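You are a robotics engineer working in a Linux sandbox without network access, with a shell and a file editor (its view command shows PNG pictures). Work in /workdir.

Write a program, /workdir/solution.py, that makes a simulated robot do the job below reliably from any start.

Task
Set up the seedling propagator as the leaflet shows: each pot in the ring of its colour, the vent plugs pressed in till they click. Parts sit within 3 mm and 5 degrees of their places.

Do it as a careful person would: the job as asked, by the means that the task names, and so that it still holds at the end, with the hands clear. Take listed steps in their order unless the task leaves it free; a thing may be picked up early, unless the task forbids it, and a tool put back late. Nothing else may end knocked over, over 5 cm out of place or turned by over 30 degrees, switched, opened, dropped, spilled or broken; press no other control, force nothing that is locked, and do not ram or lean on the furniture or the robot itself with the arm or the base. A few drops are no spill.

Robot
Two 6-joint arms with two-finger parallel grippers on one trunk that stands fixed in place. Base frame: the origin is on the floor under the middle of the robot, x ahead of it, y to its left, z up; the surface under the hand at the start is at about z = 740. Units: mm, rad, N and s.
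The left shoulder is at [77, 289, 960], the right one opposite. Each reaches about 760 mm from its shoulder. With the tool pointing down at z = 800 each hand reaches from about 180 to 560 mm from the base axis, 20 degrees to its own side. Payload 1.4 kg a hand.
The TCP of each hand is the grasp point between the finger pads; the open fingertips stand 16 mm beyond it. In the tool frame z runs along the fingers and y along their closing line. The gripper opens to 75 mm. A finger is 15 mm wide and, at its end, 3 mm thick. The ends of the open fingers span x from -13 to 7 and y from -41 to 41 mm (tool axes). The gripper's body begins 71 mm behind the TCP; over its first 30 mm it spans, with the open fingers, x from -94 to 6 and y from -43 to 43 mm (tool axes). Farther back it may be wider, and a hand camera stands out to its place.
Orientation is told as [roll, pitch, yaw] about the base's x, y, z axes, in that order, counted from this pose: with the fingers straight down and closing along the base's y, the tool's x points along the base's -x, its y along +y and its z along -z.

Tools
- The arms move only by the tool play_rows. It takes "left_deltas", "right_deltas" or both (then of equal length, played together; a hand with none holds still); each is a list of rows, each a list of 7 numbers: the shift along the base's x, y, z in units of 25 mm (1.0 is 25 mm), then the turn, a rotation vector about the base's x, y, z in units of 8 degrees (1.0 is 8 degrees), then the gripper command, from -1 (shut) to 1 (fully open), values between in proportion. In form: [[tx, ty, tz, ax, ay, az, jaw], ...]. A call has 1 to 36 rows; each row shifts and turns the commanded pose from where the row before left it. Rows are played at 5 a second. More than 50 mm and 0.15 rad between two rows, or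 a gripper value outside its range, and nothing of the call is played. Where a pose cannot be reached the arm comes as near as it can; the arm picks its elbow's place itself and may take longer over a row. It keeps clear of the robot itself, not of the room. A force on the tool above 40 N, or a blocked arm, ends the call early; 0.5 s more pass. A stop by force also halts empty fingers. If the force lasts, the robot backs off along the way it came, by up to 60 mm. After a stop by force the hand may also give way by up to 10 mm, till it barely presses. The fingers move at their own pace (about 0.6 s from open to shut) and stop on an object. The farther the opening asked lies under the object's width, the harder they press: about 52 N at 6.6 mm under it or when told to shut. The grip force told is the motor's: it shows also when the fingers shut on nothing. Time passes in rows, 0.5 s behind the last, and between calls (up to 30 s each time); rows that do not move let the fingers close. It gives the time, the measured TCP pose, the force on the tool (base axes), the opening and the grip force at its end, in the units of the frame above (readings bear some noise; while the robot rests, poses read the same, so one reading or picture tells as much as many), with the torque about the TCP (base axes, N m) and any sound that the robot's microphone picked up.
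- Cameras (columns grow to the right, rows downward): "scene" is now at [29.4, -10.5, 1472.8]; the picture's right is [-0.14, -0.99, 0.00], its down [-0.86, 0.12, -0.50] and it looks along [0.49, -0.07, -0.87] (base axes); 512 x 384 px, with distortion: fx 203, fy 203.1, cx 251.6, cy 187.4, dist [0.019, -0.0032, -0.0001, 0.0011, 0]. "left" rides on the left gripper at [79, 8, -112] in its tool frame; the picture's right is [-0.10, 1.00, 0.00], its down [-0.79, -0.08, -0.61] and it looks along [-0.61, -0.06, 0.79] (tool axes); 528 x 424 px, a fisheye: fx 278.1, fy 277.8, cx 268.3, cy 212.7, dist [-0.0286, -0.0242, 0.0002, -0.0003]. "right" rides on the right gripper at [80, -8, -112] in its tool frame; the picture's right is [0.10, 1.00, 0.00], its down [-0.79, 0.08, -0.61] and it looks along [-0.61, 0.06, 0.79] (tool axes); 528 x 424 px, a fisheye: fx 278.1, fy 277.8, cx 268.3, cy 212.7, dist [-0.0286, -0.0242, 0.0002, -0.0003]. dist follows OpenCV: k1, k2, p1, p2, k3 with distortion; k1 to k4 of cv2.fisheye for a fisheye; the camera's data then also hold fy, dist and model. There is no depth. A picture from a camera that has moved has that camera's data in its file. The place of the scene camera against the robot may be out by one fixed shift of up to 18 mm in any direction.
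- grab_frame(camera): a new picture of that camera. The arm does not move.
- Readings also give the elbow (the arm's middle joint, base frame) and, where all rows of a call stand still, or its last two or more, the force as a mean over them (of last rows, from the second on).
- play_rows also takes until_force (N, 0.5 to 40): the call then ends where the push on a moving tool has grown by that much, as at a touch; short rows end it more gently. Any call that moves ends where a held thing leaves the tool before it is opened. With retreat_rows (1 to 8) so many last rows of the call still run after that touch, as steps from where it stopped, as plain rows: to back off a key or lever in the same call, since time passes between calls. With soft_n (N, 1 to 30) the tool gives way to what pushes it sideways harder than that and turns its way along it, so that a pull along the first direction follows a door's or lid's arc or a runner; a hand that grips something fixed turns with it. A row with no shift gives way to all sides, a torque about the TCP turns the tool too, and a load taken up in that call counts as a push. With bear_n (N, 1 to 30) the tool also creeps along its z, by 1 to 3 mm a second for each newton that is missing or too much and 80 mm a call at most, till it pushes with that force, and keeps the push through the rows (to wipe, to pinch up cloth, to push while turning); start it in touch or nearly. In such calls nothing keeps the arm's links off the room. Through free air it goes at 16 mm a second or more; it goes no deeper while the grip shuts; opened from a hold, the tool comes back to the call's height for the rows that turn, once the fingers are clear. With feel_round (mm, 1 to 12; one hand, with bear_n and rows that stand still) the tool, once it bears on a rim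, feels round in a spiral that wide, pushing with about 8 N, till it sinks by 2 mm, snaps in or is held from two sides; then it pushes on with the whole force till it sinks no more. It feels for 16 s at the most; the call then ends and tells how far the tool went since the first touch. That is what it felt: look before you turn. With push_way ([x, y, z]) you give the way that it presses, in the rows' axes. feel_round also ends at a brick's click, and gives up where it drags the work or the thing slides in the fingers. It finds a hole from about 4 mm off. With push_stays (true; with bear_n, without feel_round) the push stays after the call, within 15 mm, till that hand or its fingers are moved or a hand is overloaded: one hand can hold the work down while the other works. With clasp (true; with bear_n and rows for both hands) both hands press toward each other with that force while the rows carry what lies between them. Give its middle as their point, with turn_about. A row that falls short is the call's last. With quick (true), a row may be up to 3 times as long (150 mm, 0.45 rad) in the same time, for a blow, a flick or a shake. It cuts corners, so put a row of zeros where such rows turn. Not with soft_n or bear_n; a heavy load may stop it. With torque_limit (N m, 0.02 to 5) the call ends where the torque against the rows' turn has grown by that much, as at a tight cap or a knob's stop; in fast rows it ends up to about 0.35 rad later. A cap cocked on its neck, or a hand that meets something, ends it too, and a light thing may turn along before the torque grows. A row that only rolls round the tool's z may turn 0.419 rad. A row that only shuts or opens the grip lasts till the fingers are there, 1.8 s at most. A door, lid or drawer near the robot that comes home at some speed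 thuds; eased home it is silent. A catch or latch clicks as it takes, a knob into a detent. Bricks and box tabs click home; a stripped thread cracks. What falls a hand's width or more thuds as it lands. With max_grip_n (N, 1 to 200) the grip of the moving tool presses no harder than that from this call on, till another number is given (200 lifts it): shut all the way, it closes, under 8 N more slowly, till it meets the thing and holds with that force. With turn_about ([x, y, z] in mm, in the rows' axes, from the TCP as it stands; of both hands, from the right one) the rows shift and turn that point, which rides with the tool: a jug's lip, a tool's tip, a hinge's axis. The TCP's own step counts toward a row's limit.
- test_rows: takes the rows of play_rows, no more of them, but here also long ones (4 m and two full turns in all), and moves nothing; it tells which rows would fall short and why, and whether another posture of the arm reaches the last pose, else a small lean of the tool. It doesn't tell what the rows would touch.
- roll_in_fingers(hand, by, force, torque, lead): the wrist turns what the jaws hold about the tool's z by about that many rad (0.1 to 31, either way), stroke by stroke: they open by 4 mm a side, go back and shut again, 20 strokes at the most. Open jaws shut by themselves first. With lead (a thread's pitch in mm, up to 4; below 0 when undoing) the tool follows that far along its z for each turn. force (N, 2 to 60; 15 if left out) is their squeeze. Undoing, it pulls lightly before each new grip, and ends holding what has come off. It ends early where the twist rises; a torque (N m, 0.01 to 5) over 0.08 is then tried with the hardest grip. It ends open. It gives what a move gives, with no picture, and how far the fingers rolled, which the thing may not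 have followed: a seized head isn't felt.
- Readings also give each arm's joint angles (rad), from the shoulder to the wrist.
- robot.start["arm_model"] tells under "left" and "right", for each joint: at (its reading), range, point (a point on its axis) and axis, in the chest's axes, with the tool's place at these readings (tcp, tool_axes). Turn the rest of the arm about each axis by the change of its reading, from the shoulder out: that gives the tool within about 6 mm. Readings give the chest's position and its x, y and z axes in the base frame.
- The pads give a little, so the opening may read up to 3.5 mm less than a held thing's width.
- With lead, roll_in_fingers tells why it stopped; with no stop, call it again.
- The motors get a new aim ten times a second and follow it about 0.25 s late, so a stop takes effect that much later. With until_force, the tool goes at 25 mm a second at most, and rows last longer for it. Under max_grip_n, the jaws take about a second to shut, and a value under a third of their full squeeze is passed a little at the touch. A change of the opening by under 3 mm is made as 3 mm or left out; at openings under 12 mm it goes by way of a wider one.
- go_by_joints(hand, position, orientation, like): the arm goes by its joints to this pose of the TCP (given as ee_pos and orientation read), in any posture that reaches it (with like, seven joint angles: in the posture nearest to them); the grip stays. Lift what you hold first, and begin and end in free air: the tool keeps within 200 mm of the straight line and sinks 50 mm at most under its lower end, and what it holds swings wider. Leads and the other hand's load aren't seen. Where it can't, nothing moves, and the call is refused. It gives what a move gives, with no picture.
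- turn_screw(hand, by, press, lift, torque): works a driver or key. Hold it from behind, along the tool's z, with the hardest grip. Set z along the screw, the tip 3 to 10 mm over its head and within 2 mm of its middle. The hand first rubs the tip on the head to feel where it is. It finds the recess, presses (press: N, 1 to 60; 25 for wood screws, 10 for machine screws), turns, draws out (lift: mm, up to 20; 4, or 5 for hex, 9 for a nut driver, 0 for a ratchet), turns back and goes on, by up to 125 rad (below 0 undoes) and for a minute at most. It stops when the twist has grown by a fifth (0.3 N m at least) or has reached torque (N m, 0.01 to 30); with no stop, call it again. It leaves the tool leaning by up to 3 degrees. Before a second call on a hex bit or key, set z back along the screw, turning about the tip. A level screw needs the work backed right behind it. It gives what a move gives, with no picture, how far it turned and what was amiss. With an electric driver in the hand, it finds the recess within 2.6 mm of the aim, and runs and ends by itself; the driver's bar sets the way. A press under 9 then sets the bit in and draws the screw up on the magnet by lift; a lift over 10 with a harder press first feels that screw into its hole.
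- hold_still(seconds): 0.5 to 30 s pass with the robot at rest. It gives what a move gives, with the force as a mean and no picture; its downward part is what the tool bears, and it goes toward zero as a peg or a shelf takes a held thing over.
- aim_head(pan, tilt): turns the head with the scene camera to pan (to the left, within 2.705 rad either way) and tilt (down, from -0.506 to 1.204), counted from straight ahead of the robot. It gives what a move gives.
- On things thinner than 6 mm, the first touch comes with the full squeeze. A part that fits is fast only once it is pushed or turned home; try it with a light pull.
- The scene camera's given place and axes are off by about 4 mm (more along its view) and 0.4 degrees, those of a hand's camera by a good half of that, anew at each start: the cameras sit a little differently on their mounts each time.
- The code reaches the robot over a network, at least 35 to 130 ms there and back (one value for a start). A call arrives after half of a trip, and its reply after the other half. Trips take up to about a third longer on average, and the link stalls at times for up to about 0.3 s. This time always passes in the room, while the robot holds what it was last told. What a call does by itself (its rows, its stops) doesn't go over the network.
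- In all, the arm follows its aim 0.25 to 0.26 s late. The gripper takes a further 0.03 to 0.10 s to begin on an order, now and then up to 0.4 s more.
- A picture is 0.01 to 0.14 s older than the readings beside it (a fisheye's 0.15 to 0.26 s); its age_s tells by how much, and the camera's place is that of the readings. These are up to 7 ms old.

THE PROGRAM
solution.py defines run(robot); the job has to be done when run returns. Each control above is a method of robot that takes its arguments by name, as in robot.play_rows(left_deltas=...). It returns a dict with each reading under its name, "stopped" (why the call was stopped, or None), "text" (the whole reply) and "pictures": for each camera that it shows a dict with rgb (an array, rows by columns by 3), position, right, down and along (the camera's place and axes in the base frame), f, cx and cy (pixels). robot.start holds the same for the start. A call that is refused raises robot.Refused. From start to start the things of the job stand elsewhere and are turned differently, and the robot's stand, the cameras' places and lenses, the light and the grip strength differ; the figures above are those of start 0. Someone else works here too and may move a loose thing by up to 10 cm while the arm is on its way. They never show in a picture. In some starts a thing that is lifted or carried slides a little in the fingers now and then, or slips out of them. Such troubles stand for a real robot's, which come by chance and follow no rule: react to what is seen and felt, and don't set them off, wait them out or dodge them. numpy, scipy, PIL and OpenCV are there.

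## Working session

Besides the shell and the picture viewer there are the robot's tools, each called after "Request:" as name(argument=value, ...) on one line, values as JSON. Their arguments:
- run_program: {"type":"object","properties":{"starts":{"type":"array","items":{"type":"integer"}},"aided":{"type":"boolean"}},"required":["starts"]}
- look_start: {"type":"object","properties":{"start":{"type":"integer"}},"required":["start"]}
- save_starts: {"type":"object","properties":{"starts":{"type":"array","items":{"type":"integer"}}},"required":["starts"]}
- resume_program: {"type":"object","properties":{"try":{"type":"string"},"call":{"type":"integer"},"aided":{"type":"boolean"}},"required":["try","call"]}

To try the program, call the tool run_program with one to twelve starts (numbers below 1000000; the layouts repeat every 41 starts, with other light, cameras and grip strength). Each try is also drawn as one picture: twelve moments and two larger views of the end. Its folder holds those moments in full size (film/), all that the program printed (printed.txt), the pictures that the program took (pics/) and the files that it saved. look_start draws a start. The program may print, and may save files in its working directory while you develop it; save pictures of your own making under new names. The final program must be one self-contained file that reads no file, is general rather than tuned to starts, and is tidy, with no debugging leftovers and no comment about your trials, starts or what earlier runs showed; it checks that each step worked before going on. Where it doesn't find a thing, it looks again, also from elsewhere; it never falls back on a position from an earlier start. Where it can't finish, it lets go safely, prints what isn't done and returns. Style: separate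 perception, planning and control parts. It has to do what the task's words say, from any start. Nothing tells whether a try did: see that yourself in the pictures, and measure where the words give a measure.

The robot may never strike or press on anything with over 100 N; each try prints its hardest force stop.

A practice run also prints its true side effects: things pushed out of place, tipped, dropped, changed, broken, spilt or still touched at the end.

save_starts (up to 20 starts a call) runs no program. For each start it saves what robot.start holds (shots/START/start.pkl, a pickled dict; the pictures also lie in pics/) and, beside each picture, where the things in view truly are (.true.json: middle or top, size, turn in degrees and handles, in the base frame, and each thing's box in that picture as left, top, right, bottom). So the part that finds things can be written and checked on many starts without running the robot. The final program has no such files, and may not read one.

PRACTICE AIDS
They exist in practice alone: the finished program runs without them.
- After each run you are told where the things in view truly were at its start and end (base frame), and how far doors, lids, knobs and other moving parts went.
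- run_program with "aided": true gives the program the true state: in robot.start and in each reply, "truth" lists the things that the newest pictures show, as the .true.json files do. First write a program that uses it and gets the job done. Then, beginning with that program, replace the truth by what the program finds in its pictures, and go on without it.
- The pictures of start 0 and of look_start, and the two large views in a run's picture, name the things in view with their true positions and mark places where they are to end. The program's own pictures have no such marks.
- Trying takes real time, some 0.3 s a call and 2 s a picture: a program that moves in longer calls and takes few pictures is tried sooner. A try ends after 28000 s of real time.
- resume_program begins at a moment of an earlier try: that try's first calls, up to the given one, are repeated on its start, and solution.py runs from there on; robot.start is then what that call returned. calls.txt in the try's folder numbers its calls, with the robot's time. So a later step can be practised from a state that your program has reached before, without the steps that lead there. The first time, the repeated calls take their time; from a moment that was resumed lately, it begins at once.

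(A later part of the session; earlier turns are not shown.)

Request:
run_program(starts=[76,77,78,79,80,81,71,72,73,287], aided=true)

```text
start 76: the program ran to its end; ended at 836 s after 485 calls; force stops 0; side effects: none; picture: runs/052_start76/film.png
truly, at the start (base frame, mm): green water tray middle [468.0, -85.0, 757.0], turned 119.0 degrees; grey pot rack middle [672.0, -193.0, 762.0], turned 92.0 degrees; clear dome middle [597.0, 210.0, 790.0], turned -98.0 degrees; orange seedling pot middle [346.0, -312.0, 774.0], turned 120.0 degrees; white seedling pot middle [639.0, -331.0, 773.0], turned -98.0 degrees; blue seedling pot middle [312.0, -124.0, 774.0], turned 27.0 degrees; yellow seedling pot middle [508.0, -393.0, 773.0], turned 28.0 degrees; black gauge tube middle [338.0, 82.0, 762.0], turned 62.0 degrees; orange float middle [486.0, 95.0, 773.0], turned 75.0 degrees; red vent plug middle [356.0, 201.0, 750.0], turned -6.0 degrees; red vent plug middle [488.0, 311.0, 750.0], turned -57.0 degrees; sealed seedling dish middle [395.0, 420.0, 748.0], turned 90.0 degrees; white seedling box right front ear middle [367.0, 513.0, 741.0], turned to -0.0 degrees (shut 90.0, open 0.0); white seedling box inner wall middle [322.0, 620.0, 741.0], turned to 0.0 degrees (shut 90.0, open 0.0); white seedling box wall top middle [345.0, 620.0, 741.0], turned to -0.0 degrees (shut 90.0, open 0.0); white seedling box front wall middle [369.0, 620.0, 741.0], turned to -0.0 degrees (shut 90.0, open 0.0)
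truly, at the end (base frame, mm): green water tray middle [468.0, -85.0, 757.0], turned 119.0 degrees; grey pot rack middle [468.0, -85.0, 766.0], turned 119.0 degrees; clear dome middle [468.0, -85.0, 816.0], turned -60.0 degrees; orange seedling pot middle [520.0, -120.0, 778.0], turned 134.0 degrees; white seedling pot middle [464.0, -24.0, 777.0], turned -70.0 degrees; blue seedling pot middle [472.0, -148.0, 778.0], turned -4.0 degrees; yellow seedling pot middle [415.0, -49.0, 777.0], turned 72.0 degrees; black gauge tube middle [467.0, -86.0, 766.0], turned 32.0 degrees; orange float middle [468.0, -86.0, 781.0], turned 75.0 degrees; red vent plug middle [495.0, -133.0, 848.0], turned -52.0 degrees; red vent plug middle [440.0, -37.0, 848.0], turned -102.0 degrees; sealed seedling dish middle [395.0, 420.0, 748.0], turned 90.0 degrees; white seedling box right front ear middle [367.0, 513.0, 741.0], turned to -0.0 degrees (shut 90.0, open 0.0); white seedling box inner wall middle [322.0, 620.0, 741.0], turned to 0.0 degrees (shut 90.0, open 0.0); white seedling box wall top middle [345.0, 620.0, 741.0], turned to -0.0 degrees (shut 90.0, open 0.0); white seedling box front wall middle [369.0, 620.0, 741.0], turned to -0.0 degrees (shut 90.0, open 0.0)
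truly, parts that move: white seedling box right front ear turns from 90 (shut) to 0 (open) degrees: -0 at the start, -0 to -0 on the way, -0 at the end; white seedling box inner wall turns from 90 (shut) to 0 (open) degrees: 0 at the start, 0 to 0 on the way, 0 at the end; white seedling box wall top turns from 90 (shut) to 0 (open) degrees: -0 at the start, -0 to -0 on the way, -0 at the end; white seedling box front wall turns from 90 (shut) to 0 (open) degrees: -0 at the start, -0 to -0 on the way, -0 at the end; white seedling box right side turns from 90 (shut) to 0 (open) degrees: 0 at the start, 0 to 0 on the way, 0 at the end; white seedling box right back ear turns from 90 (shut) to 0 (open) degrees: 0 at the start, 0 to 0 on the way, 0 at the end; white seedling box right lid wing turns from 90 (shut) to 0 (open) degrees: 0 at the start, 0 to 0 on the way, 0 at the end
The propagator is set up.

start 77: the program ran to its end; ended at 229 s after 106 calls; force stops 0; side effects: none; picture: runs/052_start77/film.png
truly, at the start (base frame, mm): green water tray middle [356.0, -42.0, 757.0], turned -18.0 degrees; grey pot rack middle [525.0, -403.0, 762.0], turned 153.0 degrees; clear dome middle [344.0, 205.0, 790.0], turned 172.0 degrees; orange seedling pot middle [207.0, -320.0, 774.0], turned 129.0 degrees; white seedling pot middle [280.0, -341.0, 773.0], turned -87.0 degrees; blue seedling pot middle [306.0, -444.0, 774.0], turned -175.0 degrees; yellow seedling pot middle [255.0, -246.0, 773.0], turned 0.0 degrees; black gauge tube middle [200.0, 146.0, 762.0], turned -97.0 degrees; orange float middle [308.0, 84.0, 773.0], turned 59.0 degrees; red vent plug middle [506.0, -86.0, 750.0], turned 177.0 degrees; red vent plug middle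 [232.0, 317.0, 750.0], turned -111.0 degrees; sealed seedling dish middle [295.0, 370.0, 748.0], turned 90.0 degrees; moss brick middle [415.0, 370.0, 748.0], turned -2.0 degrees
truly, at the end (base frame, mm): green water tray middle [356.0, -42.0, 757.0], turned -18.0 degrees; grey pot rack middle [356.0, -43.0, 766.0], turned 162.0 degrees; clear dome middle [374.0, 167.0, 790.0], turned 171.0 degrees; orange seedling pot middle [207.0, -320.0, 774.0], turned 129.0 degrees; white seedling pot middle [280.0, -341.0, 773.0], turned -87.0 degrees; blue seedling pot middle [306.0, -444.0, 774.0], turned -175.0 degrees; yellow seedling pot middle [255.0, -246.0, 773.0], turned 0.0 degrees; black gauge tube middle [200.0, 146.0, 762.0], turned -97.0 degrees; orange float middle [369.0, 93.0, 773.0], turned 73.0 degrees; red vent plug middle [506.0, -86.0, 750.0], turned 177.0 degrees; red vent plug middle [232.0, 317.0, 750.0], turned -111.0 degrees; white seedling box right front ear middle [267.0, 463.0, 741.0], turned to -0.0 degrees (shut 90.0, open 0.0); sealed seedling dish middle [295.0, 370.0, 748.0], turned 90.0 degrees; white seedling box right side middle [356.0, 463.0, 741.0], turned to 0.0 degrees (shut 90.0, open 0.0); white seedling box inner wall middle [222.0, 570.0, 741.0], turned to 0.0 degrees (shut 90.0, open 0.0); white seedling box wall top middle [245.0, 570.0, 741.0], turned to -0.0 degrees (shut 90.0, open 0.0)
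truly, parts that move: white seedling box right front ear turns from 90 (shut) to 0 (open) degrees: -0 at the start, -0 to -0 on the way, -0 at the end; white seedling box right side turns from 90 (shut) to 0 (open) degrees: 0 at the start, 0 to 0 on the way, 0 at the end; white seedling box inner wall turns from 90 (shut) to 0 (open) degrees: 0 at the start, 0 to 0 on the way, 0 at the end; white seedling box wall top turns from 90 (shut) to 0 (open) degrees: -0 at the start, -0 to -0 on the way, -0 at the end; white seedling box right back ear turns from 90 (shut) to 0 (open) degrees: 0 at the start, 0 to 0 on the way, 0 at the end; white seedling box right lid wing turns from 90 (shut) to 0 (open) degrees: 0 at the start, 0 to 0 on the way, 0 at the end
Stopped: there is no way to bring the tube to its place. Not in place: tube, float, yellow pot, white pot, blue pot, orange pot, dome, plug, plug.

start 78: the program ran to its end; ended at 940 s after 551 calls; force stops 0; side effects: none; picture: runs/052_start78/film.png
truly, at the start (base frame, mm): green water tray middle [505.0, -73.0, 757.0], turned -88.0 degrees; grey pot rack middle [512.0, -341.0, 762.0], turned 72.0 degrees; clear dome middle [289.0, -38.0, 790.0], turned 24.0 degrees; orange seedling pot middle [196.0, -227.0, 774.0], turned 160.0 degrees; white seedling pot middle [276.0, -223.0, 773.0], turned -15.0 degrees; blue seedling pot middle [286.0, -369.0, 774.0], turned 11.0 degrees; yellow seedling pot middle [385.0, -464.0, 773.0], turned -141.0 degrees; black gauge tube middle [213.0, 148.0, 762.0], turned -40.0 degrees; orange float middle [234.0, 89.0, 773.0], turned 104.0 degrees; red vent plug middle [582.0, 80.0, 750.0], turned -158.0 degrees; red vent plug middle [428.0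, 128.0, 750.0], turned 23.0 degrees; sealed seedling dish middle [295.0, 370.0, 748.0], turned 90.0 degrees; white seedling box right front ear middle [267.0, 463.0, 741.0], turned to -0.0 degrees (shut 90.0, open 0.0); white seedling box right side middle [356.0, 463.0, 741.0], turned to 0.0 degrees (shut 90.0, open 0.0); moss brick middle [415.0, 370.0, 748.0], turned -2.0 degrees; white seedling box right back ear middle [443.0, 463.0, 741.0], turned to 0.0 degrees (shut 90.0, open 0.0)
truly, at the end (base frame, mm): green water tray middle [504.0, -73.0, 757.0], turned -88.0 degrees; grey pot rack middle [504.0, -73.0, 766.0], turned 92.0 degrees; clear dome middle [504.0, -74.0, 816.0], turned 91.0 degrees; orange seedling pot middle [533.0, -129.0, 778.0], turned 87.0 degrees; white seedling pot middle [531.0, -15.0, 777.0], turned -74.0 degrees; blue seedling pot middle [479.0, -129.0, 778.0], turned 73.0 degrees; yellow seedling pot middle [475.0, -17.0, 777.0], turned -95.0 degrees; black gauge tube middle [504.0, -73.0, 766.0], turned -73.0 degrees; orange float middle [504.0, -73.0, 781.0], turned 2.0 degrees; red vent plug middle [502.0, -19.0, 848.0], turned -143.0 degrees; red vent plug middle [505.0, -129.0, 848.0], turned -5.0 degrees; white seedling box right front ear middle [267.0, 463.0, 741.0], turned to -0.0 degrees (shut 90.0, open 0.0); sealed seedling dish middle [295.0, 370.0, 748.0], turned 90.0 degrees; white seedling box right side middle [356.0, 463.0, 741.0], turned to 0.0 degrees (shut 90.0, open 0.0); white seedling box inner wall middle [222.0, 570.0, 741.0], turned to 0.0 degrees (shut 90.0, open 0.0); white seedling box wall top middle [245.0, 570.0, 741.0], turned to -0.0 degrees (shut 90.0, open 0.0)
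truly, parts that move: white seedling box right front ear turns from 90 (shut) to 0 (open) degrees: -0 at the start, -0 to -0 on the way, -0 at the end; white seedling box right side turns from 90 (shut) to 0 (open) degrees: 0 at the start, 0 to 0 on the way, 0 at the end; white seedling box right back ear turns from 90 (shut) to 0 (open) degrees: 0 at the start, 0 to 0 on the way, 0 at the end; white seedling box inner wall turns from 90 (shut) to 0 (open) degrees: 0 at the start, 0 to 0 on the way, 0 at the end; white seedling box wall top turns from 90 (shut) to 0 (open) degrees: -0 at the start, -0 to -0 on the way, -0 at the end; white seedling box right lid wing turns from 90 (shut) to 0 (open) degrees: 0 at the start, 0 to 0 on the way, 0 at the end
Trying again: the fingers missed the dome.
The propagator is set up.

start 79: the program ran to its end; ended at 774 s after 447 calls; force stops 0; side effects: none; picture: runs/052_start79/film.png
truly, at the start (base frame, mm): green water tray middle [449.0, -14.0, 757.0], turned -90.0 degrees; grey pot rack middle [569.0, -267.0, 762.0], turned 100.0 degrees; clear dome middle [440.0, 224.0, 790.0], turned 163.0 degrees; orange seedling pot middle [276.0, -245.0, 774.0], turned -164.0 degrees; white seedling pot middle [266.0, -316.0, 773.0], turned -12.0 degrees; blue seedling pot middle [259.0, -112.0, 774.0], turned -14.0 degrees; yellow seedling pot middle [616.0, -88.0, 773.0], turned 80.0 degrees; black gauge tube middle [372.0, -216.0, 762.0], turned -2.0 degrees; orange float middle [246.0, 54.0, 773.0], turned 72.0 degrees; red vent plug middle [348.0, 345.0, 750.0], turned 38.0 degrees; red vent plug middle [292.0, 351.0, 750.0], turned 71.0 degrees; sealed seedling dish middle [345.0,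 420.0, 748.0], turned 90.0 degrees; moss brick middle [465.0, 420.0, 748.0], turned -2.0 degrees; white seedling box right front ear middle [317.0, 513.0, 741.0], turned to -0.0 degrees (shut 90.0, open 0.0); white seedling box right side middle [406.0, 513.0, 741.0], turned to 0.0 degrees (shut 90.0, open 0.0); white seedling box right back ear middle [493.0, 513.0, 741.0], turned to 0.0 degrees (shut 90.0, open 0.0)
truly, at the end (base frame, mm): green water tray middle [448.0, -14.0, 757.0], turned -89.0 degrees; grey pot rack middle [448.0, -14.0, 766.0], turned 90.0 degrees; clear dome middle [447.0, -15.0, 816.0], turned 91.0 degrees; orange seedling pot middle [476.0, -69.0, 778.0], turned 121.0 degrees; white seedling pot middle [475.0, 41.0, 777.0], turned 108.0 degrees; blue seedling pot middle [422.0, -69.0, 778.0], turned -60.0 degrees; yellow seedling pot middle [419.0, 42.0, 777.0], turned 95.0 degrees; black gauge tube middle [447.0, -13.0, 766.0], turned -2.0 degrees; orange float middle [447.0, -13.0, 781.0], turned 58.0 degrees; red vent plug middle [448.0, -70.0, 848.0], turned -7.0 degrees; red vent plug middle [447.0, 40.0, 848.0], turned -33.0 degrees; sealed seedling dish middle [345.0, 420.0, 748.0], turned 90.0 degrees; white seedling box right front ear middle [317.0, 513.0, 741.0], turned to -0.0 degrees (shut 90.0, open 0.0); white seedling box right side middle [406.0, 513.0, 741.0], turned to 0.0 degrees (shut 90.0, open 0.0); white seedling box inner wall middle [271.0, 620.0, 741.0], turned to 0.0 degrees (shut 90.0, open 0.0); white seedling box wall top middle [295.0, 620.0, 741.0], turned to -0.0 degrees (shut 90.0, open 0.0)
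truly, parts that move: white seedling box right front ear turns from 90 (shut) to 0 (open) degrees: -0 at the start, -0 to -0 on the way, -0 at the end; white seedling box right side turns from 90 (shut) to 0 (open) degrees: 0 at the start, 0 to 0 on the way, 0 at the end; white seedling box right back ear turns from 90 (shut) to 0 (open) degrees: 0 at the start, 0 to 0 on the way, 0 at the end; white seedling box inner wall turns from 90 (shut) to 0 (open) degrees: 0 at the start, 0 to 0 on the way, 0 at the end; white seedling box wall top turns from 90 (shut) to 0 (open) degrees: -0 at the start, -0 to -0 on the way, -0 at the end; white seedling box right lid wing turns from 90 (shut) to 0 (open) degrees: 0 at the start, 0 to 0 on the way, 0 at the end
The propagator is set up.

start 80: the program ran to its end; ended at 833 s after 484 calls; force stops 0; side effects: none; picture: runs/052_start80/film.png
truly, at the start (base frame, mm): green water tray middle [356.0, -85.0, 757.0], turned 13.0 degrees; grey pot rack middle [498.0, -384.0, 762.0], turned 132.0 degrees; clear dome middle [475.0, 126.0, 790.0], turned -81.0 degrees; orange seedling pot middle [378.0, -216.0, 774.0], turned 68.0 degrees; white seedling pot middle [292.0, -435.0, 773.0], turned -178.0 degrees; blue seedling pot middle [283.0, -283.0, 774.0], turned -9.0 degrees; yellow seedling pot middle [515.0, -28.0, 773.0], turned 178.0 degrees; black gauge tube middle [294.0, 235.0, 762.0], turned -87.0 degrees; orange float middle [281.0, 57.0, 773.0], turned 62.0 degrees; red vent plug middle [227.0, 171.0, 750.0], turned 119.0 degrees; red vent plug middle [341.0, 109.0, 750.0], turned -53.0 degrees; sealed seedling dish middle [295.0, 320.0, 748.0], turned 90.0 degrees; moss brick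 middle [415.0, 320.0, 748.0], turned -2.0 degrees; white seedling box right front ear middle [267.0, 413.0, 741.0], turned to -0.0 degrees (shut 90.0, open 0.0); white seedling box right side middle [356.0, 413.0, 741.0], turned to 0.0 degrees (shut 90.0, open 0.0)
truly, at the end (base frame, mm): green water tray middle [356.0, -85.0, 757.0], turned 13.0 degrees; grey pot rack middle [355.0, -85.0, 766.0], turned -167.0 degrees; clear dome middle [356.0, -84.0, 816.0], turned -167.0 degrees; orange seedling pot middle [404.0, -47.0, 778.0], turned 97.0 degrees; white seedling pot middle [296.0, -71.0, 777.0], turned 0.0 degrees; blue seedling pot middle [415.0, -97.0, 778.0], turned -104.0 degrees; yellow seedling pot middle [308.0, -123.0, 777.0], turned 145.0 degrees; black gauge tube middle [355.0, -85.0, 766.0], turned -107.0 degrees; orange float middle [355.0, -85.0, 781.0], turned 46.0 degrees; red vent plug middle [303.0, -97.0, 848.0], turned -3.0 degrees; red vent plug middle [410.0, -72.0, 848.0], turned -85.0 degrees; white seedling box right front ear middle [267.0, 413.0, 741.0], turned to -0.0 degrees (shut 90.0, open 0.0); white seedling box inner wall middle [222.0, 520.0, 741.0], turned to 0.0 degrees (shut 90.0, open 0.0); white seedling box wall top middle [245.0, 520.0, 741.0], turned to -0.0 degrees (shut 90.0, open 0.0); white seedling box front wall middle [269.0, 520.0, 741.0], turned to -0.0 degrees (shut 90.0, open 0.0); sealed seedling dish middle [295.0, 320.0, 748.0], turned 90.0 degrees
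truly, parts that move: white seedling box right front ear turns from 90 (shut) to 0 (open) degrees: -0 at the start, -0 to -0 on the way, -0 at the end; white seedling box right side turns from 90 (shut) to 0 (open) degrees: 0 at the start, 0 to 0 on the way, 0 at the end; white seedling box inner wall turns from 90 (shut) to 0 (open) degrees: 0 at the start, 0 to 0 on the way, 0 at the end; white seedling box wall top turns from 90 (shut) to 0 (open) degrees: -0 at the start, -0 to -0 on the way, -0 at the end; white seedling box front wall turns from 90 (shut) to 0 (open) degrees: -0 at the start, -0 to -0 on the way, -0 at the end; white seedling box right back ear turns from 90 (shut) to 0 (open) degrees: 0 at the start, 0 to 0 on the way, 0 at the end; white seedling box right lid wing turns from 90 (shut) to 0 (open) degrees: 0 at the start, 0 to 0 on the way, 0 at the end; white seedling box back wall turns from 90 (shut) to 0 (open) degrees: -0 at the start, -0 to -0 on the way, -0 at the end
Trying again: the blue pot is not where it was.
The propagator is set up.

start 81: the program ran to its end; ended at 1074 s after 672 calls; force stops 0; side effects: none; picture: runs/052_start81/film.png
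truly, at the start (base frame, mm): green water tray middle [693.0, -152.0, 757.0], turned -102.0 degrees; grey pot rack middle [683.0, -384.0, 762.0], turned -22.0 degrees; clear dome middle [609.0, 240.0, 790.0], turned 62.0 degrees; orange seedling pot middle [453.0, -285.0, 774.0], turned -55.0 degrees; white seedling pot middle [426.0, -168.0, 773.0], turned -103.0 degrees; blue seedling pot middle [534.0, -104.0, 774.0], turned 177.0 degrees; yellow seedling pot middle [405.0, 41.0, 773.0], turned 93.0 degrees; black gauge tube middle [461.0, 226.0, 762.0], turned 149.0 degrees; orange float middle [484.0, 117.0, 773.0], turned 78.0 degrees; red vent plug middle [330.0, 241.0, 750.0], turned -38.0 degrees; red vent plug middle [344.0, 74.0, 750.0], turned 11.0 degrees; white seedling box right front ear middle [417.0, 513.0, 741.0], turned to -0.0 degrees (shut 90.0, open 0.0); sealed seedling dish middle [445.0, 420.0, 748.0], turned 90.0 degrees; white seedling box inner wall middle [372.0, 620.0, 741.0], turned to 0.0 degrees (shut 90.0, open 0.0); white seedling box wall top middle [395.0, 620.0, 741.0], turned to -0.0 degrees (shut 90.0, open 0.0); white seedling box front wall middle [419.0, 620.0, 741.0], turned to -0.0 degrees (shut 90.0, open 0.0)
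truly, at the end (base frame, mm): green water tray middle [613.0, -188.0, 757.0], turned -148.0 degrees; grey pot rack middle [612.0, -188.0, 766.0], turned 32.0 degrees; clear dome middle [612.0, -189.0, 816.0], turned 32.0 degrees; orange seedling pot middle [580.0, -239.0, 778.0], turned -99.0 degrees; white seedling pot middle [675.0, -182.0, 777.0], turned -119.0 degrees; blue seedling pot middle [550.0, -196.0, 778.0], turned -122.0 degrees; yellow seedling pot middle [644.0, -136.0, 777.0], turned 50.0 degrees; black gauge tube middle [613.0, -189.0, 766.0], turned 62.0 degrees; orange float middle [613.0, -189.0, 781.0], turned 34.0 degrees; red vent plug middle [659.0, -160.0, 848.0], turned -68.0 degrees; red vent plug middle [565.0, -218.0, 848.0], turned -34.0 degrees; white seedling box right front ear middle [417.0, 513.0, 741.0], turned to -0.0 degrees (shut 90.0, open 0.0); sealed seedling dish middle [445.0, 420.0, 748.0], turned 90.0 degrees; white seedling box inner wall middle [372.0, 620.0, 741.0], turned to 0.0 degrees (shut 90.0, open 0.0); white seedling box wall top middle [395.0, 620.0, 741.0], turned to -0.0 degrees (shut 90.0, open 0.0); white seedling box front wall middle [419.0, 620.0, 741.0], turned to -0.0 degrees (shut 90.0, open 0.0)
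truly, parts that move: white seedling box right front ear turns from 90 (shut) to 0 (open) degrees: -0 at the start, -0 to -0 on the way, -0 at the end; white seedling box inner wall turns from 90 (shut) to 0 (open) degrees: 0 at the start, 0 to 0 on the way, 0 at the end; white seedling box wall top turns from 90 (shut) to 0 (open) degrees: -0 at the start, -0 to -0 on the way, -0 at the end; white seedling box front wall turns from 90 (shut) to 0 (open) degrees: -0 at the start, -0 to -0 on the way, -0 at the end; white seedling box right side turns from 90 (shut) to 0 (open) degrees: 0 at the start, 0 to 0 on the way, 0 at the end; white seedling box right back ear turns from 90 (shut) to 0 (open) degrees: 0 at the start, 0 to 0 on the way, 0 at the end; white seedling box right lid wing turns from 90 (shut) to 0 (open) degrees: 0 at the start, 0 to 0 on the way, 0 at the end
Trying again: the right arm was stopped (the held thing left the tool).
The propagator is set up.

start 71: the program ran to its end; ended at 872 s after 509 calls; force stops 0; side effects: none; picture: runs/052_start71/film.png
truly, at the start (base frame, mm): green water tray middle [508.0, 29.0, 757.0], turned 64.0 degrees; grey pot rack middle [581.0, -266.0, 762.0], turned 71.0 degrees; clear dome middle [640.0, 310.0, 790.0], turned 172.0 degrees; orange seedling pot middle [339.0, -51.0, 774.0], turned -125.0 degrees; white seedling pot middle [328.0, 16.0, 773.0], turned -89.0 degrees; blue seedling pot middle [321.0, -308.0, 774.0], turned 101.0 degrees; yellow seedling pot middle [397.0, -295.0, 773.0], turned -32.0 degrees; black gauge tube middle [429.0, 204.0, 762.0], turned 168.0 degrees; orange float middle [241.0, 148.0, 773.0], turned 96.0 degrees; red vent plug middle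 [324.0, 272.0, 750.0], turned 110.0 degrees; red vent plug middle [347.0, 110.0, 750.0], turned 62.0 degrees; sealed seedling dish middle [345.0, 470.0, 748.0], turned 90.0 degrees; moss brick middle [465.0, 470.0, 748.0], turned -2.0 degrees; white seedling box right front ear middle [317.0, 563.0, 741.0], turned to -0.0 degrees (shut 90.0, open 0.0); white seedling box right side middle [406.0, 563.0, 741.0], turned to 0.0 degrees (shut 90.0, open 0.0); white seedling box right back ear middle [493.0, 563.0, 741.0], turned to 0.0 degrees (shut 90.0, open 0.0)
truly, at the end (base frame, mm): green water tray middle [468.0, 17.0, 757.0], turned 90.0 degrees; grey pot rack middle [467.0, 17.0, 766.0], turned 90.0 degrees; clear dome middle [467.0, 17.0, 816.0], turned 90.0 degrees; orange seedling pot middle [495.0, -39.0, 778.0], turned -140.0 degrees; white seedling pot middle [495.0, 74.0, 777.0], turned -44.0 degrees; blue seedling pot middle [442.0, -39.0, 778.0], turned 162.0 degrees; yellow seedling pot middle [440.0, 73.0, 777.0], turned -3.0 degrees; black gauge tube middle [468.0, 17.0, 766.0], turned 174.0 degrees; orange float middle [468.0, 17.0, 781.0], turned 170.0 degrees; red vent plug middle [467.0, 72.0, 848.0], turned 81.0 degrees; red vent plug middle [466.0, -38.0, 848.0], turned 17.0 degrees; sealed seedling dish middle [345.0, 470.0, 748.0], turned 90.0 degrees; white seedling box right front ear middle [317.0, 563.0, 741.0], turned to -0.0 degrees (shut 90.0, open 0.0); white seedling box right side middle [406.0, 563.0, 741.0], turned to 0.0 degrees (shut 90.0, open 0.0); moss brick middle [465.0, 470.0, 748.0], turned -2.0 degrees; white seedling box inner wall middle [272.0, 670.0, 741.0], turned to 0.0 degrees (shut 90.0, open 0.0)
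truly, parts that move: white seedling box right front ear turns from 90 (shut) to 0 (open) degrees: -0 at the start, -0 to -0 on the way, -0 at the end; white seedling box right side turns from 90 (shut) to 0 (open) degrees: 0 at the start, 0 to 0 on the way, 0 at the end; white seedling box right back ear turns from 90 (shut) to 0 (open) degrees: 0 at the start, 0 to 0 on the way, 0 at the end; white seedling box inner wall turns from 90 (shut) to 0 (open) degrees: 0 at the start, 0 to 0 on the way, 0 at the end; white seedling box right lid wing turns from 90 (shut) to 0 (open) degrees: 0 at the start, 0 to 0 on the way, 0 at the end
The propagator is set up.

start 72: the program ran to its end; ended at 790 s after 491 calls; force stops 0; side effects: none; picture: runs/052_start72/film.png
truly, at the start (base frame, mm): green water tray middle [430.0, -230.0, 757.0], turned 3.0 degrees; grey pot rack middle [563.0, -424.0, 762.0], turned 65.0 degrees; clear dome middle [458.0, 86.0, 790.0], turned 113.0 degrees; orange seedling pot middle [264.0, -360.0, 774.0], turned 76.0 degrees; white seedling pot middle [480.0, -100.0, 773.0], turned -152.0 degrees; blue seedling pot middle [298.0, -449.0, 774.0], turned 42.0 degrees; yellow seedling pot middle [605.0, -212.0, 773.0], turned -155.0 degrees; black gauge tube middle [552.0, -121.0, 762.0], turned 23.0 degrees; orange float middle [393.0, -61.0, 773.0], turned 120.0 degrees; red vent plug middle [252.0, 9.0, 750.0], turned 118.0 degrees; red vent plug middle [372.0, -110.0, 750.0], turned 40.0 degrees; sealed seedling dish middle [345.0, 320.0, 748.0], turned 90.0 degrees; moss brick middle [465.0, 320.0, 748.0], turned -2.0 degrees; white seedling box right front ear middle [317.0, 413.0, 741.0], turned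 to -0.0 degrees (shut 90.0, open 0.0); white seedling box right side middle [406.0, 413.0, 741.0], turned to 0.0 degrees (shut 90.0, open 0.0)
truly, at the end (base frame, mm): green water tray middle [430.0, -230.0, 757.0], turned 3.0 degrees; grey pot rack middle [431.0, -230.0, 766.0], turned -177.0 degrees; clear dome middle [431.0, -231.0, 816.0], turned -177.0 degrees; orange seedling pot middle [485.0, -201.0, 778.0], turned -145.0 degrees; white seedling pot middle [373.0, -207.0, 777.0], turned -120.0 degrees; blue seedling pot middle [488.0, -252.0, 778.0], turned 59.0 degrees; yellow seedling pot middle [376.0, -259.0, 777.0], turned 147.0 degrees; black gauge tube middle [432.0, -228.0, 766.0], turned -57.0 degrees; orange float middle [431.0, -228.0, 781.0], turned 93.0 degrees; red vent plug middle [486.0, -228.0, 848.0], turned 60.0 degrees; red vent plug middle [376.0, -233.0, 848.0], turned -33.0 degrees; white seedling box right front ear middle [317.0, 413.0, 741.0], turned to -0.0 degrees (shut 90.0, open 0.0); white seedling box inner wall middle [272.0, 520.0, 741.0], turned to 0.0 degrees (shut 90.0, open 0.0); white seedling box wall top middle [295.0, 520.0, 741.0], turned to -0.0 degrees (shut 90.0, open 0.0); white seedling box front wall middle [319.0, 520.0, 741.0], turned to -0.0 degrees (shut 90.0, open 0.0); sealed seedling dish middle [345.0, 320.0, 748.0], turned 90.0 degrees
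truly, parts that move: white seedling box right front ear turns from 90 (shut) to 0 (open) degrees: -0 at the start, -0 to -0 on the way, -0 at the end; white seedling box right side turns from 90 (shut) to 0 (open) degrees: 0 at the start, 0 to 0 on the way, 0 at the end; white seedling box inner wall turns from 90 (shut) to 0 (open) degrees: 0 at the start, 0 to 0 on the way, 0 at the end; white seedling box wall top turns from 90 (shut) to 0 (open) degrees: -0 at the start, -0 to -0 on the way, -0 at the end; white seedling box front wall turns from 90 (shut) to 0 (open) degrees: -0 at the start, -0 to -0 on the way, -0 at the end; white seedling box right back ear turns from 90 (shut) to 0 (open) degrees: 0 at the start, 0 to 0 on the way, 0 at the end; white seedling box right lid wing turns from 90 (shut) to 0 (open) degrees: 0 at the start, 0 to 0 on the way, 0 at the end
The propagator is set up.

start 73: the program ran to its end; ended at 762 s after 444 calls; force stops 0; side effects: none; picture: runs/052_start73/film.png
truly, at the start (base frame, mm): green water tray middle [346.0, -135.0, 757.0], turned 6.0 degrees; grey pot rack middle [434.0, -449.0, 762.0], turned 110.0 degrees; clear dome middle [545.0, 20.0, 790.0], turned -89.0 degrees; orange seedling pot middle [306.0, -305.0, 774.0], turned -43.0 degrees; white seedling pot middle [284.0, -384.0, 773.0], turned -79.0 degrees; blue seedling pot middle [425.0, -263.0, 774.0], turned -71.0 degrees; yellow seedling pot middle [427.0, 50.0, 773.0], turned 86.0 degrees; black gauge tube middle [304.0, 1.0, 762.0], turned 100.0 degrees; orange float middle [253.0, 43.0, 773.0], turned 94.0 degrees; red vent plug middle [314.0, 200.0, 750.0], turned 41.0 degrees; red vent plug middle [271.0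, 280.0, 750.0], turned -125.0 degrees; sealed seedling dish middle [295.0, 370.0, 748.0], turned 90.0 degrees; moss brick middle [415.0, 370.0, 748.0], turned -2.0 degrees; white seedling box right side middle [356.0, 463.0, 741.0], turned to 0.0 degrees (shut 90.0, open 0.0); white seedling box right front ear middle [267.0, 463.0, 741.0], turned to -0.0 degrees (shut 90.0, open 0.0)
truly, at the end (base frame, mm): green water tray middle [346.0, -135.0, 757.0], turned 6.0 degrees; grey pot rack middle [347.0, -136.0, 766.0], turned -174.0 degrees; clear dome middle [346.0, -135.0, 816.0], turned -175.0 degrees; orange seedling pot middle [400.0, -104.0, 778.0], turned 67.0 degrees; white seedling pot middle [288.0, -114.0, 777.0], turned 93.0 degrees; blue seedling pot middle [405.0, -157.0, 778.0], turned -140.0 degrees; yellow seedling pot middle [294.0, -169.0, 777.0], turned 138.0 degrees; black gauge tube middle [347.0, -137.0, 766.0], turned 134.0 degrees; orange float middle [347.0, -136.0, 781.0], turned 86.0 degrees; red vent plug middle [401.0, -131.0, 848.0], turned 1.0 degrees; red vent plug middle [291.0, -140.0, 848.0], turned -106.0 degrees; white seedling box right front ear middle [267.0, 463.0, 741.0], turned to -0.0 degrees (shut 90.0, open 0.0); sealed seedling dish middle [295.0, 370.0, 748.0], turned 90.0 degrees; white seedling box right side middle [356.0, 463.0, 741.0], turned to 0.0 degrees (shut 90.0, open 0.0); white seedling box inner wall middle [222.0, 570.0, 741.0], turned to 0.0 degrees (shut 90.0, open 0.0); white seedling box wall top middle [245.0, 570.0, 741.0], turned to -0.0 degrees (shut 90.0, open 0.0)
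truly, parts that move: white seedling box right side turns from 90 (shut) to 0 (open) degrees: 0 at the start, 0 to 0 on the way, 0 at the end; white seedling box right front ear turns from 90 (shut) to 0 (open) degrees: -0 at the start, -0 to -0 on the way, -0 at the end; white seedling box inner wall turns from 90 (shut) to 0 (open) degrees: 0 at the start, 0 to 0 on the way, 0 at the end; white seedling box wall top turns from 90 (shut) to 0 (open) degrees: -0 at the start, -0 to -0 on the way, -0 at the end; white seedling box right back ear turns from 90 (shut) to 0 (open) degrees: 0 at the start, 0 to 0 on the way, 0 at the end; white seedling box right lid wing turns from 90 (shut) to 0 (open) degrees: 0 at the start, 0 to 0 on the way, 0 at the end
The propagator is set up.

start 287: the program ran to its end; ended at 897 s after 508 calls; force stops 0; side effects: none; picture: runs/052_start287/film.png
truly, at the start (base frame, mm): green water tray middle [534.0, 18.0, 757.0], turned 86.0 degrees; grey pot rack middle [478.0, -238.0, 762.0], turned -9.0 degrees; clear dome middle [644.0, 265.0, 790.0], turned 29.0 degrees; orange seedling pot middle [284.0, -409.0, 774.0], turned 91.0 degrees; white seedling pot middle [303.0, -332.0, 773.0], turned 23.0 degrees; blue seedling pot middle [482.0, -369.0, 774.0], turned 145.0 degrees; yellow seedling pot middle [388.0, -355.0, 773.0], turned 88.0 degrees; black gauge tube middle [374.0, 205.0, 762.0], turned -93.0 degrees; orange float middle [352.0, 103.0, 773.0], turned 80.0 degrees; red vent plug middle [344.0, -164.0, 750.0], turned 85.0 degrees; red vent plug middle [321.0, 248.0, 750.0], turned 52.0 degrees; sealed seedling dish middle [345.0, 420.0, 748.0], turned 90.0 degrees
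truly, at the end (base frame, mm): green water tray middle [437.0, -35.0, 757.0], turned 0.0 degrees; grey pot rack middle [437.0, -34.0, 766.0], turned 0.0 degrees; clear dome middle [436.0, -35.0, 816.0], turned 0.0 degrees; orange seedling pot middle [381.0, -61.0, 778.0], turned -163.0 degrees; white seedling pot middle [492.0, -62.0, 777.0], turned 112.0 degrees; blue seedling pot middle [382.0, -6.0, 778.0], turned -141.0 degrees; yellow seedling pot middle [493.0, -7.0, 777.0], turned 162.0 degrees; black gauge tube middle [437.0, -34.0, 766.0], turned -139.0 degrees; orange float middle [437.0, -33.0, 781.0], turned 49.0 degrees; red vent plug middle [491.0, -35.0, 848.0], turned -170.0 degrees; red vent plug middle [381.0, -35.0, 848.0], turned 38.0 degrees; sealed seedling dish middle [345.0, 420.0, 748.0], turned 90.0 degrees; white seedling box right front ear middle [317.0, 513.0, 741.0], turned to -0.0 degrees (shut 90.0, open 0.0); white seedling box right side middle [406.0, 513.0, 741.0], turned to 0.0 degrees (shut 90.0, open 0.0); white seedling box inner wall middle [271.0, 620.0, 741.0], turned to 0.0 degrees (shut 90.0, open 0.0); white seedling box wall top middle [295.0, 620.0, 741.0], turned to -0.0 degrees (shut 90.0, open 0.0)
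truly, parts that move: white seedling box right front ear turns from 90 (shut) to 0 (open) degrees: -0 at the start, -0 to -0 on the way, -0 at the end; white seedling box right side turns from 90 (shut) to 0 (open) degrees: 0 at the start, 0 to 0 on the way, 0 at the end; white seedling box inner wall turns from 90 (shut) to 0 (open) degrees: 0 at the start, 0 to 0 on the way, 0 at the end; white seedling box wall top turns from 90 (shut) to 0 (open) degrees: -0 at the start, -0 to -0 on the way, -0 at the end; white seedling box right back ear turns from 90 (shut) to 0 (open) degrees: 0 at the start, 0 to 0 on the way, 0 at the end; white seedling box right lid wing turns from 90 (shut) to 0 (open) degrees: 0 at the start, 0 to 0 on the way, 0 at the end
The propagator is set up.
```

```bash
cd /workdir && export OMP_NUM_THREADS=1 OPENBLAS_NUM_THREADS=1 && python tmp/sum.py 052 | grep -A14 "start77\|start78" | cut -c1-150; grep -a -v "lower\|align\|entered" runs/052_start77/dbg.txt | tail -32 | cut -c1-260; cat tmp/fake.py
```

```text
052_start77 
    65 rack r7/15(0.2) .... d1.41 r1.86 ok 
   161 float l12/10(3.1)> r1.3 S:dome reloc TRACEBACK END 228.8
052_start78 
    60 rack r7/15(0.1) ... d2.02 r2.32 ok 
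   159 tube l22/-20(4.8)> r1.38 
   205 tube r22/10(0.2) . d1.38 r1.12 ok 
   269 float r12/20(0.6) . d1.88 r1.87 ok 
   327 white pot r42/20(0.4) .... d2.19 r2.56 ok 
   407 yellow pot r42/10(0.2) . d2.58 r1.78 ok 
   472 blue pot r42/10(0.2) . d2.06 r1.73 ok 
   524 orange pot r42/-30(5.4)> r0.44 
   566 orange pot r42/10(0.3) . d2.06 r3.75 S:orange ok S:rack 
   637 dome r13/15(0.2) [the fingers missed the dome] S:dome 
   684 dome r47/15(0.2) ... d1.51 r1.6 ok 
   775 plug r28/20(0.4) .... d1.47 P9 r1.43 ok 
   846 plug l28/30(1.7) ... d2.29 P9 r2.54 ok S:dome END 939.7
052_start79 
 161.4   #25 m3 rack 497/1.00 e[ 0.2 -0.7 -0.9]y-0.4t0.3/0 tray 313/0.73 e[ 0.3 -0.7 -0. ]y-0.4t0.0/0
 161.4 released [0.2 0.9 0.9][-0.3 -0.2  0. ] fault 1.86
 161.4 DONE rack
 161.4 MOVE float left w 12 tilt 10 cost 3.12 from [309.  83. 740.] to [367.  92. 740.] skew 0 cpu 90
 182.3   #26 m3 float 47/1.00 e[-0.1 -0.5 -0. ]t0.0/0 BAD dome:0.02
 184.7   #27 m1 float 58/0.99 e[-0.1 -0.6 -0. ]t0.0/0
 186.8   #28 m1 float 68/0.99 e[-0.1 -0.7 -0. ]t0.0/0
 186.8 grasp miss [ 0.3 -0.5  1. ][-0.4 -0.1  0.1]
 188.5 closed 10.5 12
 188.5   #29 m1 float 48/0.94 e[-0.1 -1.1 -0.3]t0.2/0
 190.5   #30 m1 float 48/0.94 e[-0.1 -0.9 -0.5]t1.0/1
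 193.9   #31 m1 float 47/1.00 e[-0.6 -1.4 -0.8]t0.1/0
 200.9   #32 m5 float 47/0.53 e[-0.7 -1.4 -0.7]t1.0/1
 200.9    refit 47/0.53/t1 47/0.53/t1 False
 205.5   #33 m3 float 56/1.00 e[-1.  -1.4 -0.1]t0.4/0
 205.5 released [-1.2  0.6  0.1][ 0.3  0.3 -0. ] fault 1.3
 205.5 SEARCH dome
 217.4   #34 m3 dome 435/0.02 e[-31.1  37.2   0. ]y0.7t0.0/0
 217.4    sightings 0.92/[374. 168.]t0
 217.4 relocated dome [373.1 167.7 740. ]
 217.4 Traceback (most recent call last):
  File "solution.py", line 2323, in run
    job.run()
    ~~~~~~~^^
  File "solution.py", line 2237, in run
    self.carry_out(self.next_move())
    ~~~~~~~~~~~~~~^^^^^^^^^^^^^^^^^^
  File "solution.py", line 2305, in carry_out
    raise Unfinished(f"there is no way to bring the {thing.kind.name} to its place")
<run_path>.Unfinished: there is no way to bring the tube to its place

 228.8 END cpu 100 pics 34
# control-flow test: kinematic robot with dead bands, perception stubbed out
import os,sys,pickle
exec(open('/workdir/tmp/dev.py').read()); d=f'/tmp/fk{sys.argv[1]}'; os.makedirs(d,exist_ok=True); os.chdir(d); exec(open('/workdir/tmp/dbg.py').read())
class Fake:
    class Refused(Exception): pass
    def __init__(s,n):
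        s.start=pickle.load(open(f'/workdir/shots/{n}/start.pkl','rb')); s.n=n; s.t=0; s.calls=0; s.pics=0
        s.cmd={a:tool_of(s.start,a) for a in('left','right')}; s.q={a:Arm(a).inverse(s.cmd[a]) for a in s.cmd}; s.op={a:75 for a in s.cmd}; s.width=0; s.low=1e9
    def reply(s):
        r=dict(time=s.t,stopped=None,text='',heard='snap' if s.click else None,pictures=s.start['pictures'])
        for a in s.cmd:
            T=Arm(a).forward(s.q[a]); r[a+'_ee_pos']=T[:3,3]; r[a+'_orientation']=Rotation.from_matrix(T[:3,:3]@FINGERS_DOWN).as_euler('xyz'); r[a+'_opening']=s.op[a]; r[a+'_joint angles']=np.insert(s.q[a],2,0); r[a+'_contact_force']=[0,0,0]
        return r
    click=False
    def play_rows(s,left_deltas=None,right_deltas=None,**kw):
        s.calls+=1
        for a,rows in(('left',left_deltas),('right',right_deltas)):
            if rows is None: continue
            assert 1<=len(rows)<=36; A=Arm(a)
            for r in rows:
                r=np.array(r); assert length(r[:3])*25<=50 and length(r[3:6])*8*DEG<=0.15 and -1<=r[6]<=1 and np.isfinite(r).all()
                s.cmd[a]=nudged(s.cmd[a],np.r_[r[:3]*25,r[3:6]*8*DEG]); g=A.inverse(s.cmd[a])
                if A.margin(g)<-0.01: print('LIMIT',g)
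                B=Hand.BAND; s.q[a]=np.clip(s.q[a],g-B,g+B); s.t+=0.2
                s.op[a]=(r[6]+1)*37.5 or s.width
        s.t+=0.6; return s.reply()
    def grab_frame(s,camera): s.pics+=1; return s.reply()
    def aim_head(s,**k): return s.reply()
    hold_still=aim_head
    def go_by_joints(s,hand,**k): print('GOBY'); s.cmd[hand]=Arm(hand).forward(s.q[hand]); return s.reply()
def _obs(self,shot):
    out={}
    for t in self.things: k=out[t]=Track(t); k.count=200; k.match=k.fill=k.seen=0.9
    self.doubted.clear()
    return out
def _survey(self,shots,least=0):
    T=truth(R.n)
    for t in self.parts:
        k=next(i for i,(n,_) in enumerate(T) if n==t.kind.name); self.attach(t,None,spread(1),T.pop(k)[1])
def _refit(self,thing,shot,parent,poses,dev,*a,**k):
    if a: return False
    self.attach(thing,parent,dev,parent.world@poses[0]); return True
Scene.observe=_obs; Scene.survey=_survey; Scene.calibrate=lambda s,shot:True; Scene.try_slides=lambda *a:False; Scene.try_seat=lambda self,thing,shot,seat:_refit(self,thing,shot,seat.parent,[inverse(seat.parent.world)@nudged(thing.world,seat.miss(thing))],thing.spread(1,1,1,1))
_aw=View._against_wood; View._against_wood=lambda s,c:_aw(s,c) if isinstance(s,HeadView) else (np.zeros((2,2,2)),np.zeros((2,2)))
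_take=Workplace.take
def take(self,move): R.width=move.grip.width; return _take(self,move)
Workplace.take=take
_press=Hand.press
def press(self,*a):
    R.click=True; r=_press(self,*a); R.click=False; return r
Hand.press=press
_lower=Hand.lower
Hand.lower=lambda s,f,m,floor,*a:_lower(s,f,m,max(floor,0),*a)
_mv=DBG.move
def mv(t,m): OUT.append(f'{t.kind.name[:2]}:{m.eye.arm.side[0]}{m.grip.width}/{round(np.degrees(np.arcsin(-m.hold[2,0])))}({m.cost:.1f})'+('' if m.seat.parent else '>')); _mv(t,m)
DBG.move=mv
import io
for n in map(int,sys.argv[1:]):
    R=Fake(n); t0=time.time(); OUT=[]; b=io.StringIO()
    with contextlib.redirect_stdout(b): run(R)
    print(n,'sim',round(R.t),'calls',R.calls,'pics',R.pics,'cpu',round(time.time()-t0),*OUT,*[l for l in b.getvalue().splitlines() if not l.startswith(('leaflet','The prop'))],flush=True)
```

View /workdir/runs/052_start77/film.png

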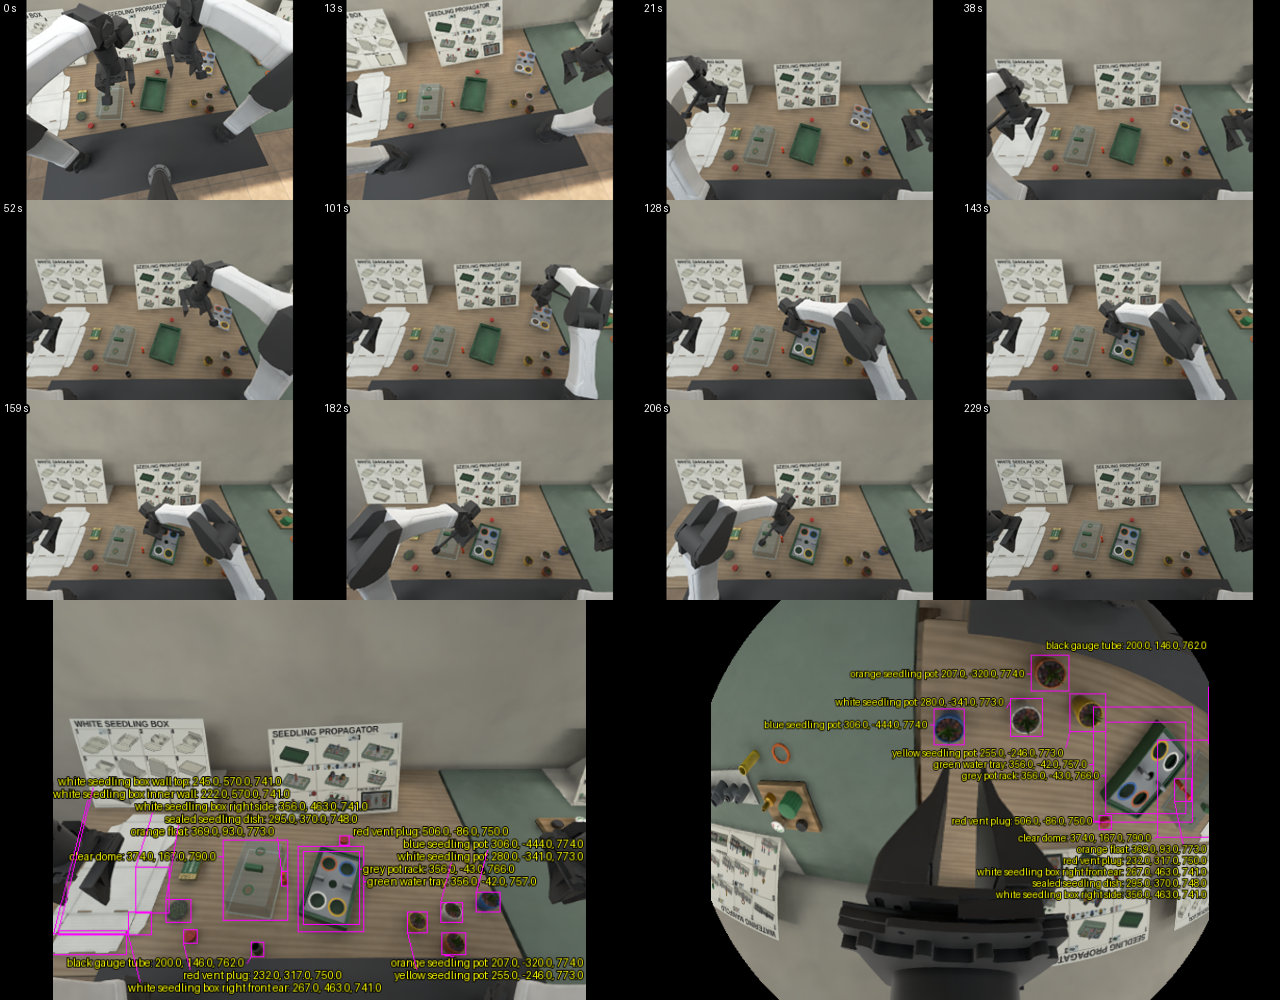

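Request:
save_starts(starts=[30,31,32,33,35,36,37,38,39,40])

```text
shots/30: start.pkl, pics/000_scene.true.json, pics/000_right.true.json, pics/000_left.true.json
shots/31: start.pkl, pics/000_scene.true.json, pics/000_right.true.json, pics/000_left.true.json
shots/32: start.pkl, pics/000_scene.true.json, pics/000_right.true.json, pics/000_left.true.json
shots/33: start.pkl, pics/000_scene.true.json, pics/000_right.true.json, pics/000_left.true.json
shots/35: start.pkl, pics/000_scene.true.json, pics/000_right.true.json, pics/000_left.true.json
shots/36: start.pkl, pics/000_scene.true.json, pics/000_right.true.json, pics/000_left.true.json
shots/37: start.pkl, pics/000_scene.true.json, pics/000_right.true.json, pics/000_left.true.json
shots/38: start.pkl, pics/000_scene.true.json, pics/000_right.true.json, pics/000_left.true.json
shots/39: start.pkl, pics/000_scene.true.json, pics/000_right.true.json, pics/000_left.true.json
shots/40: start.pkl, pics/000_scene.true.json, pics/000_right.true.json, pics/000_left.true.json
```

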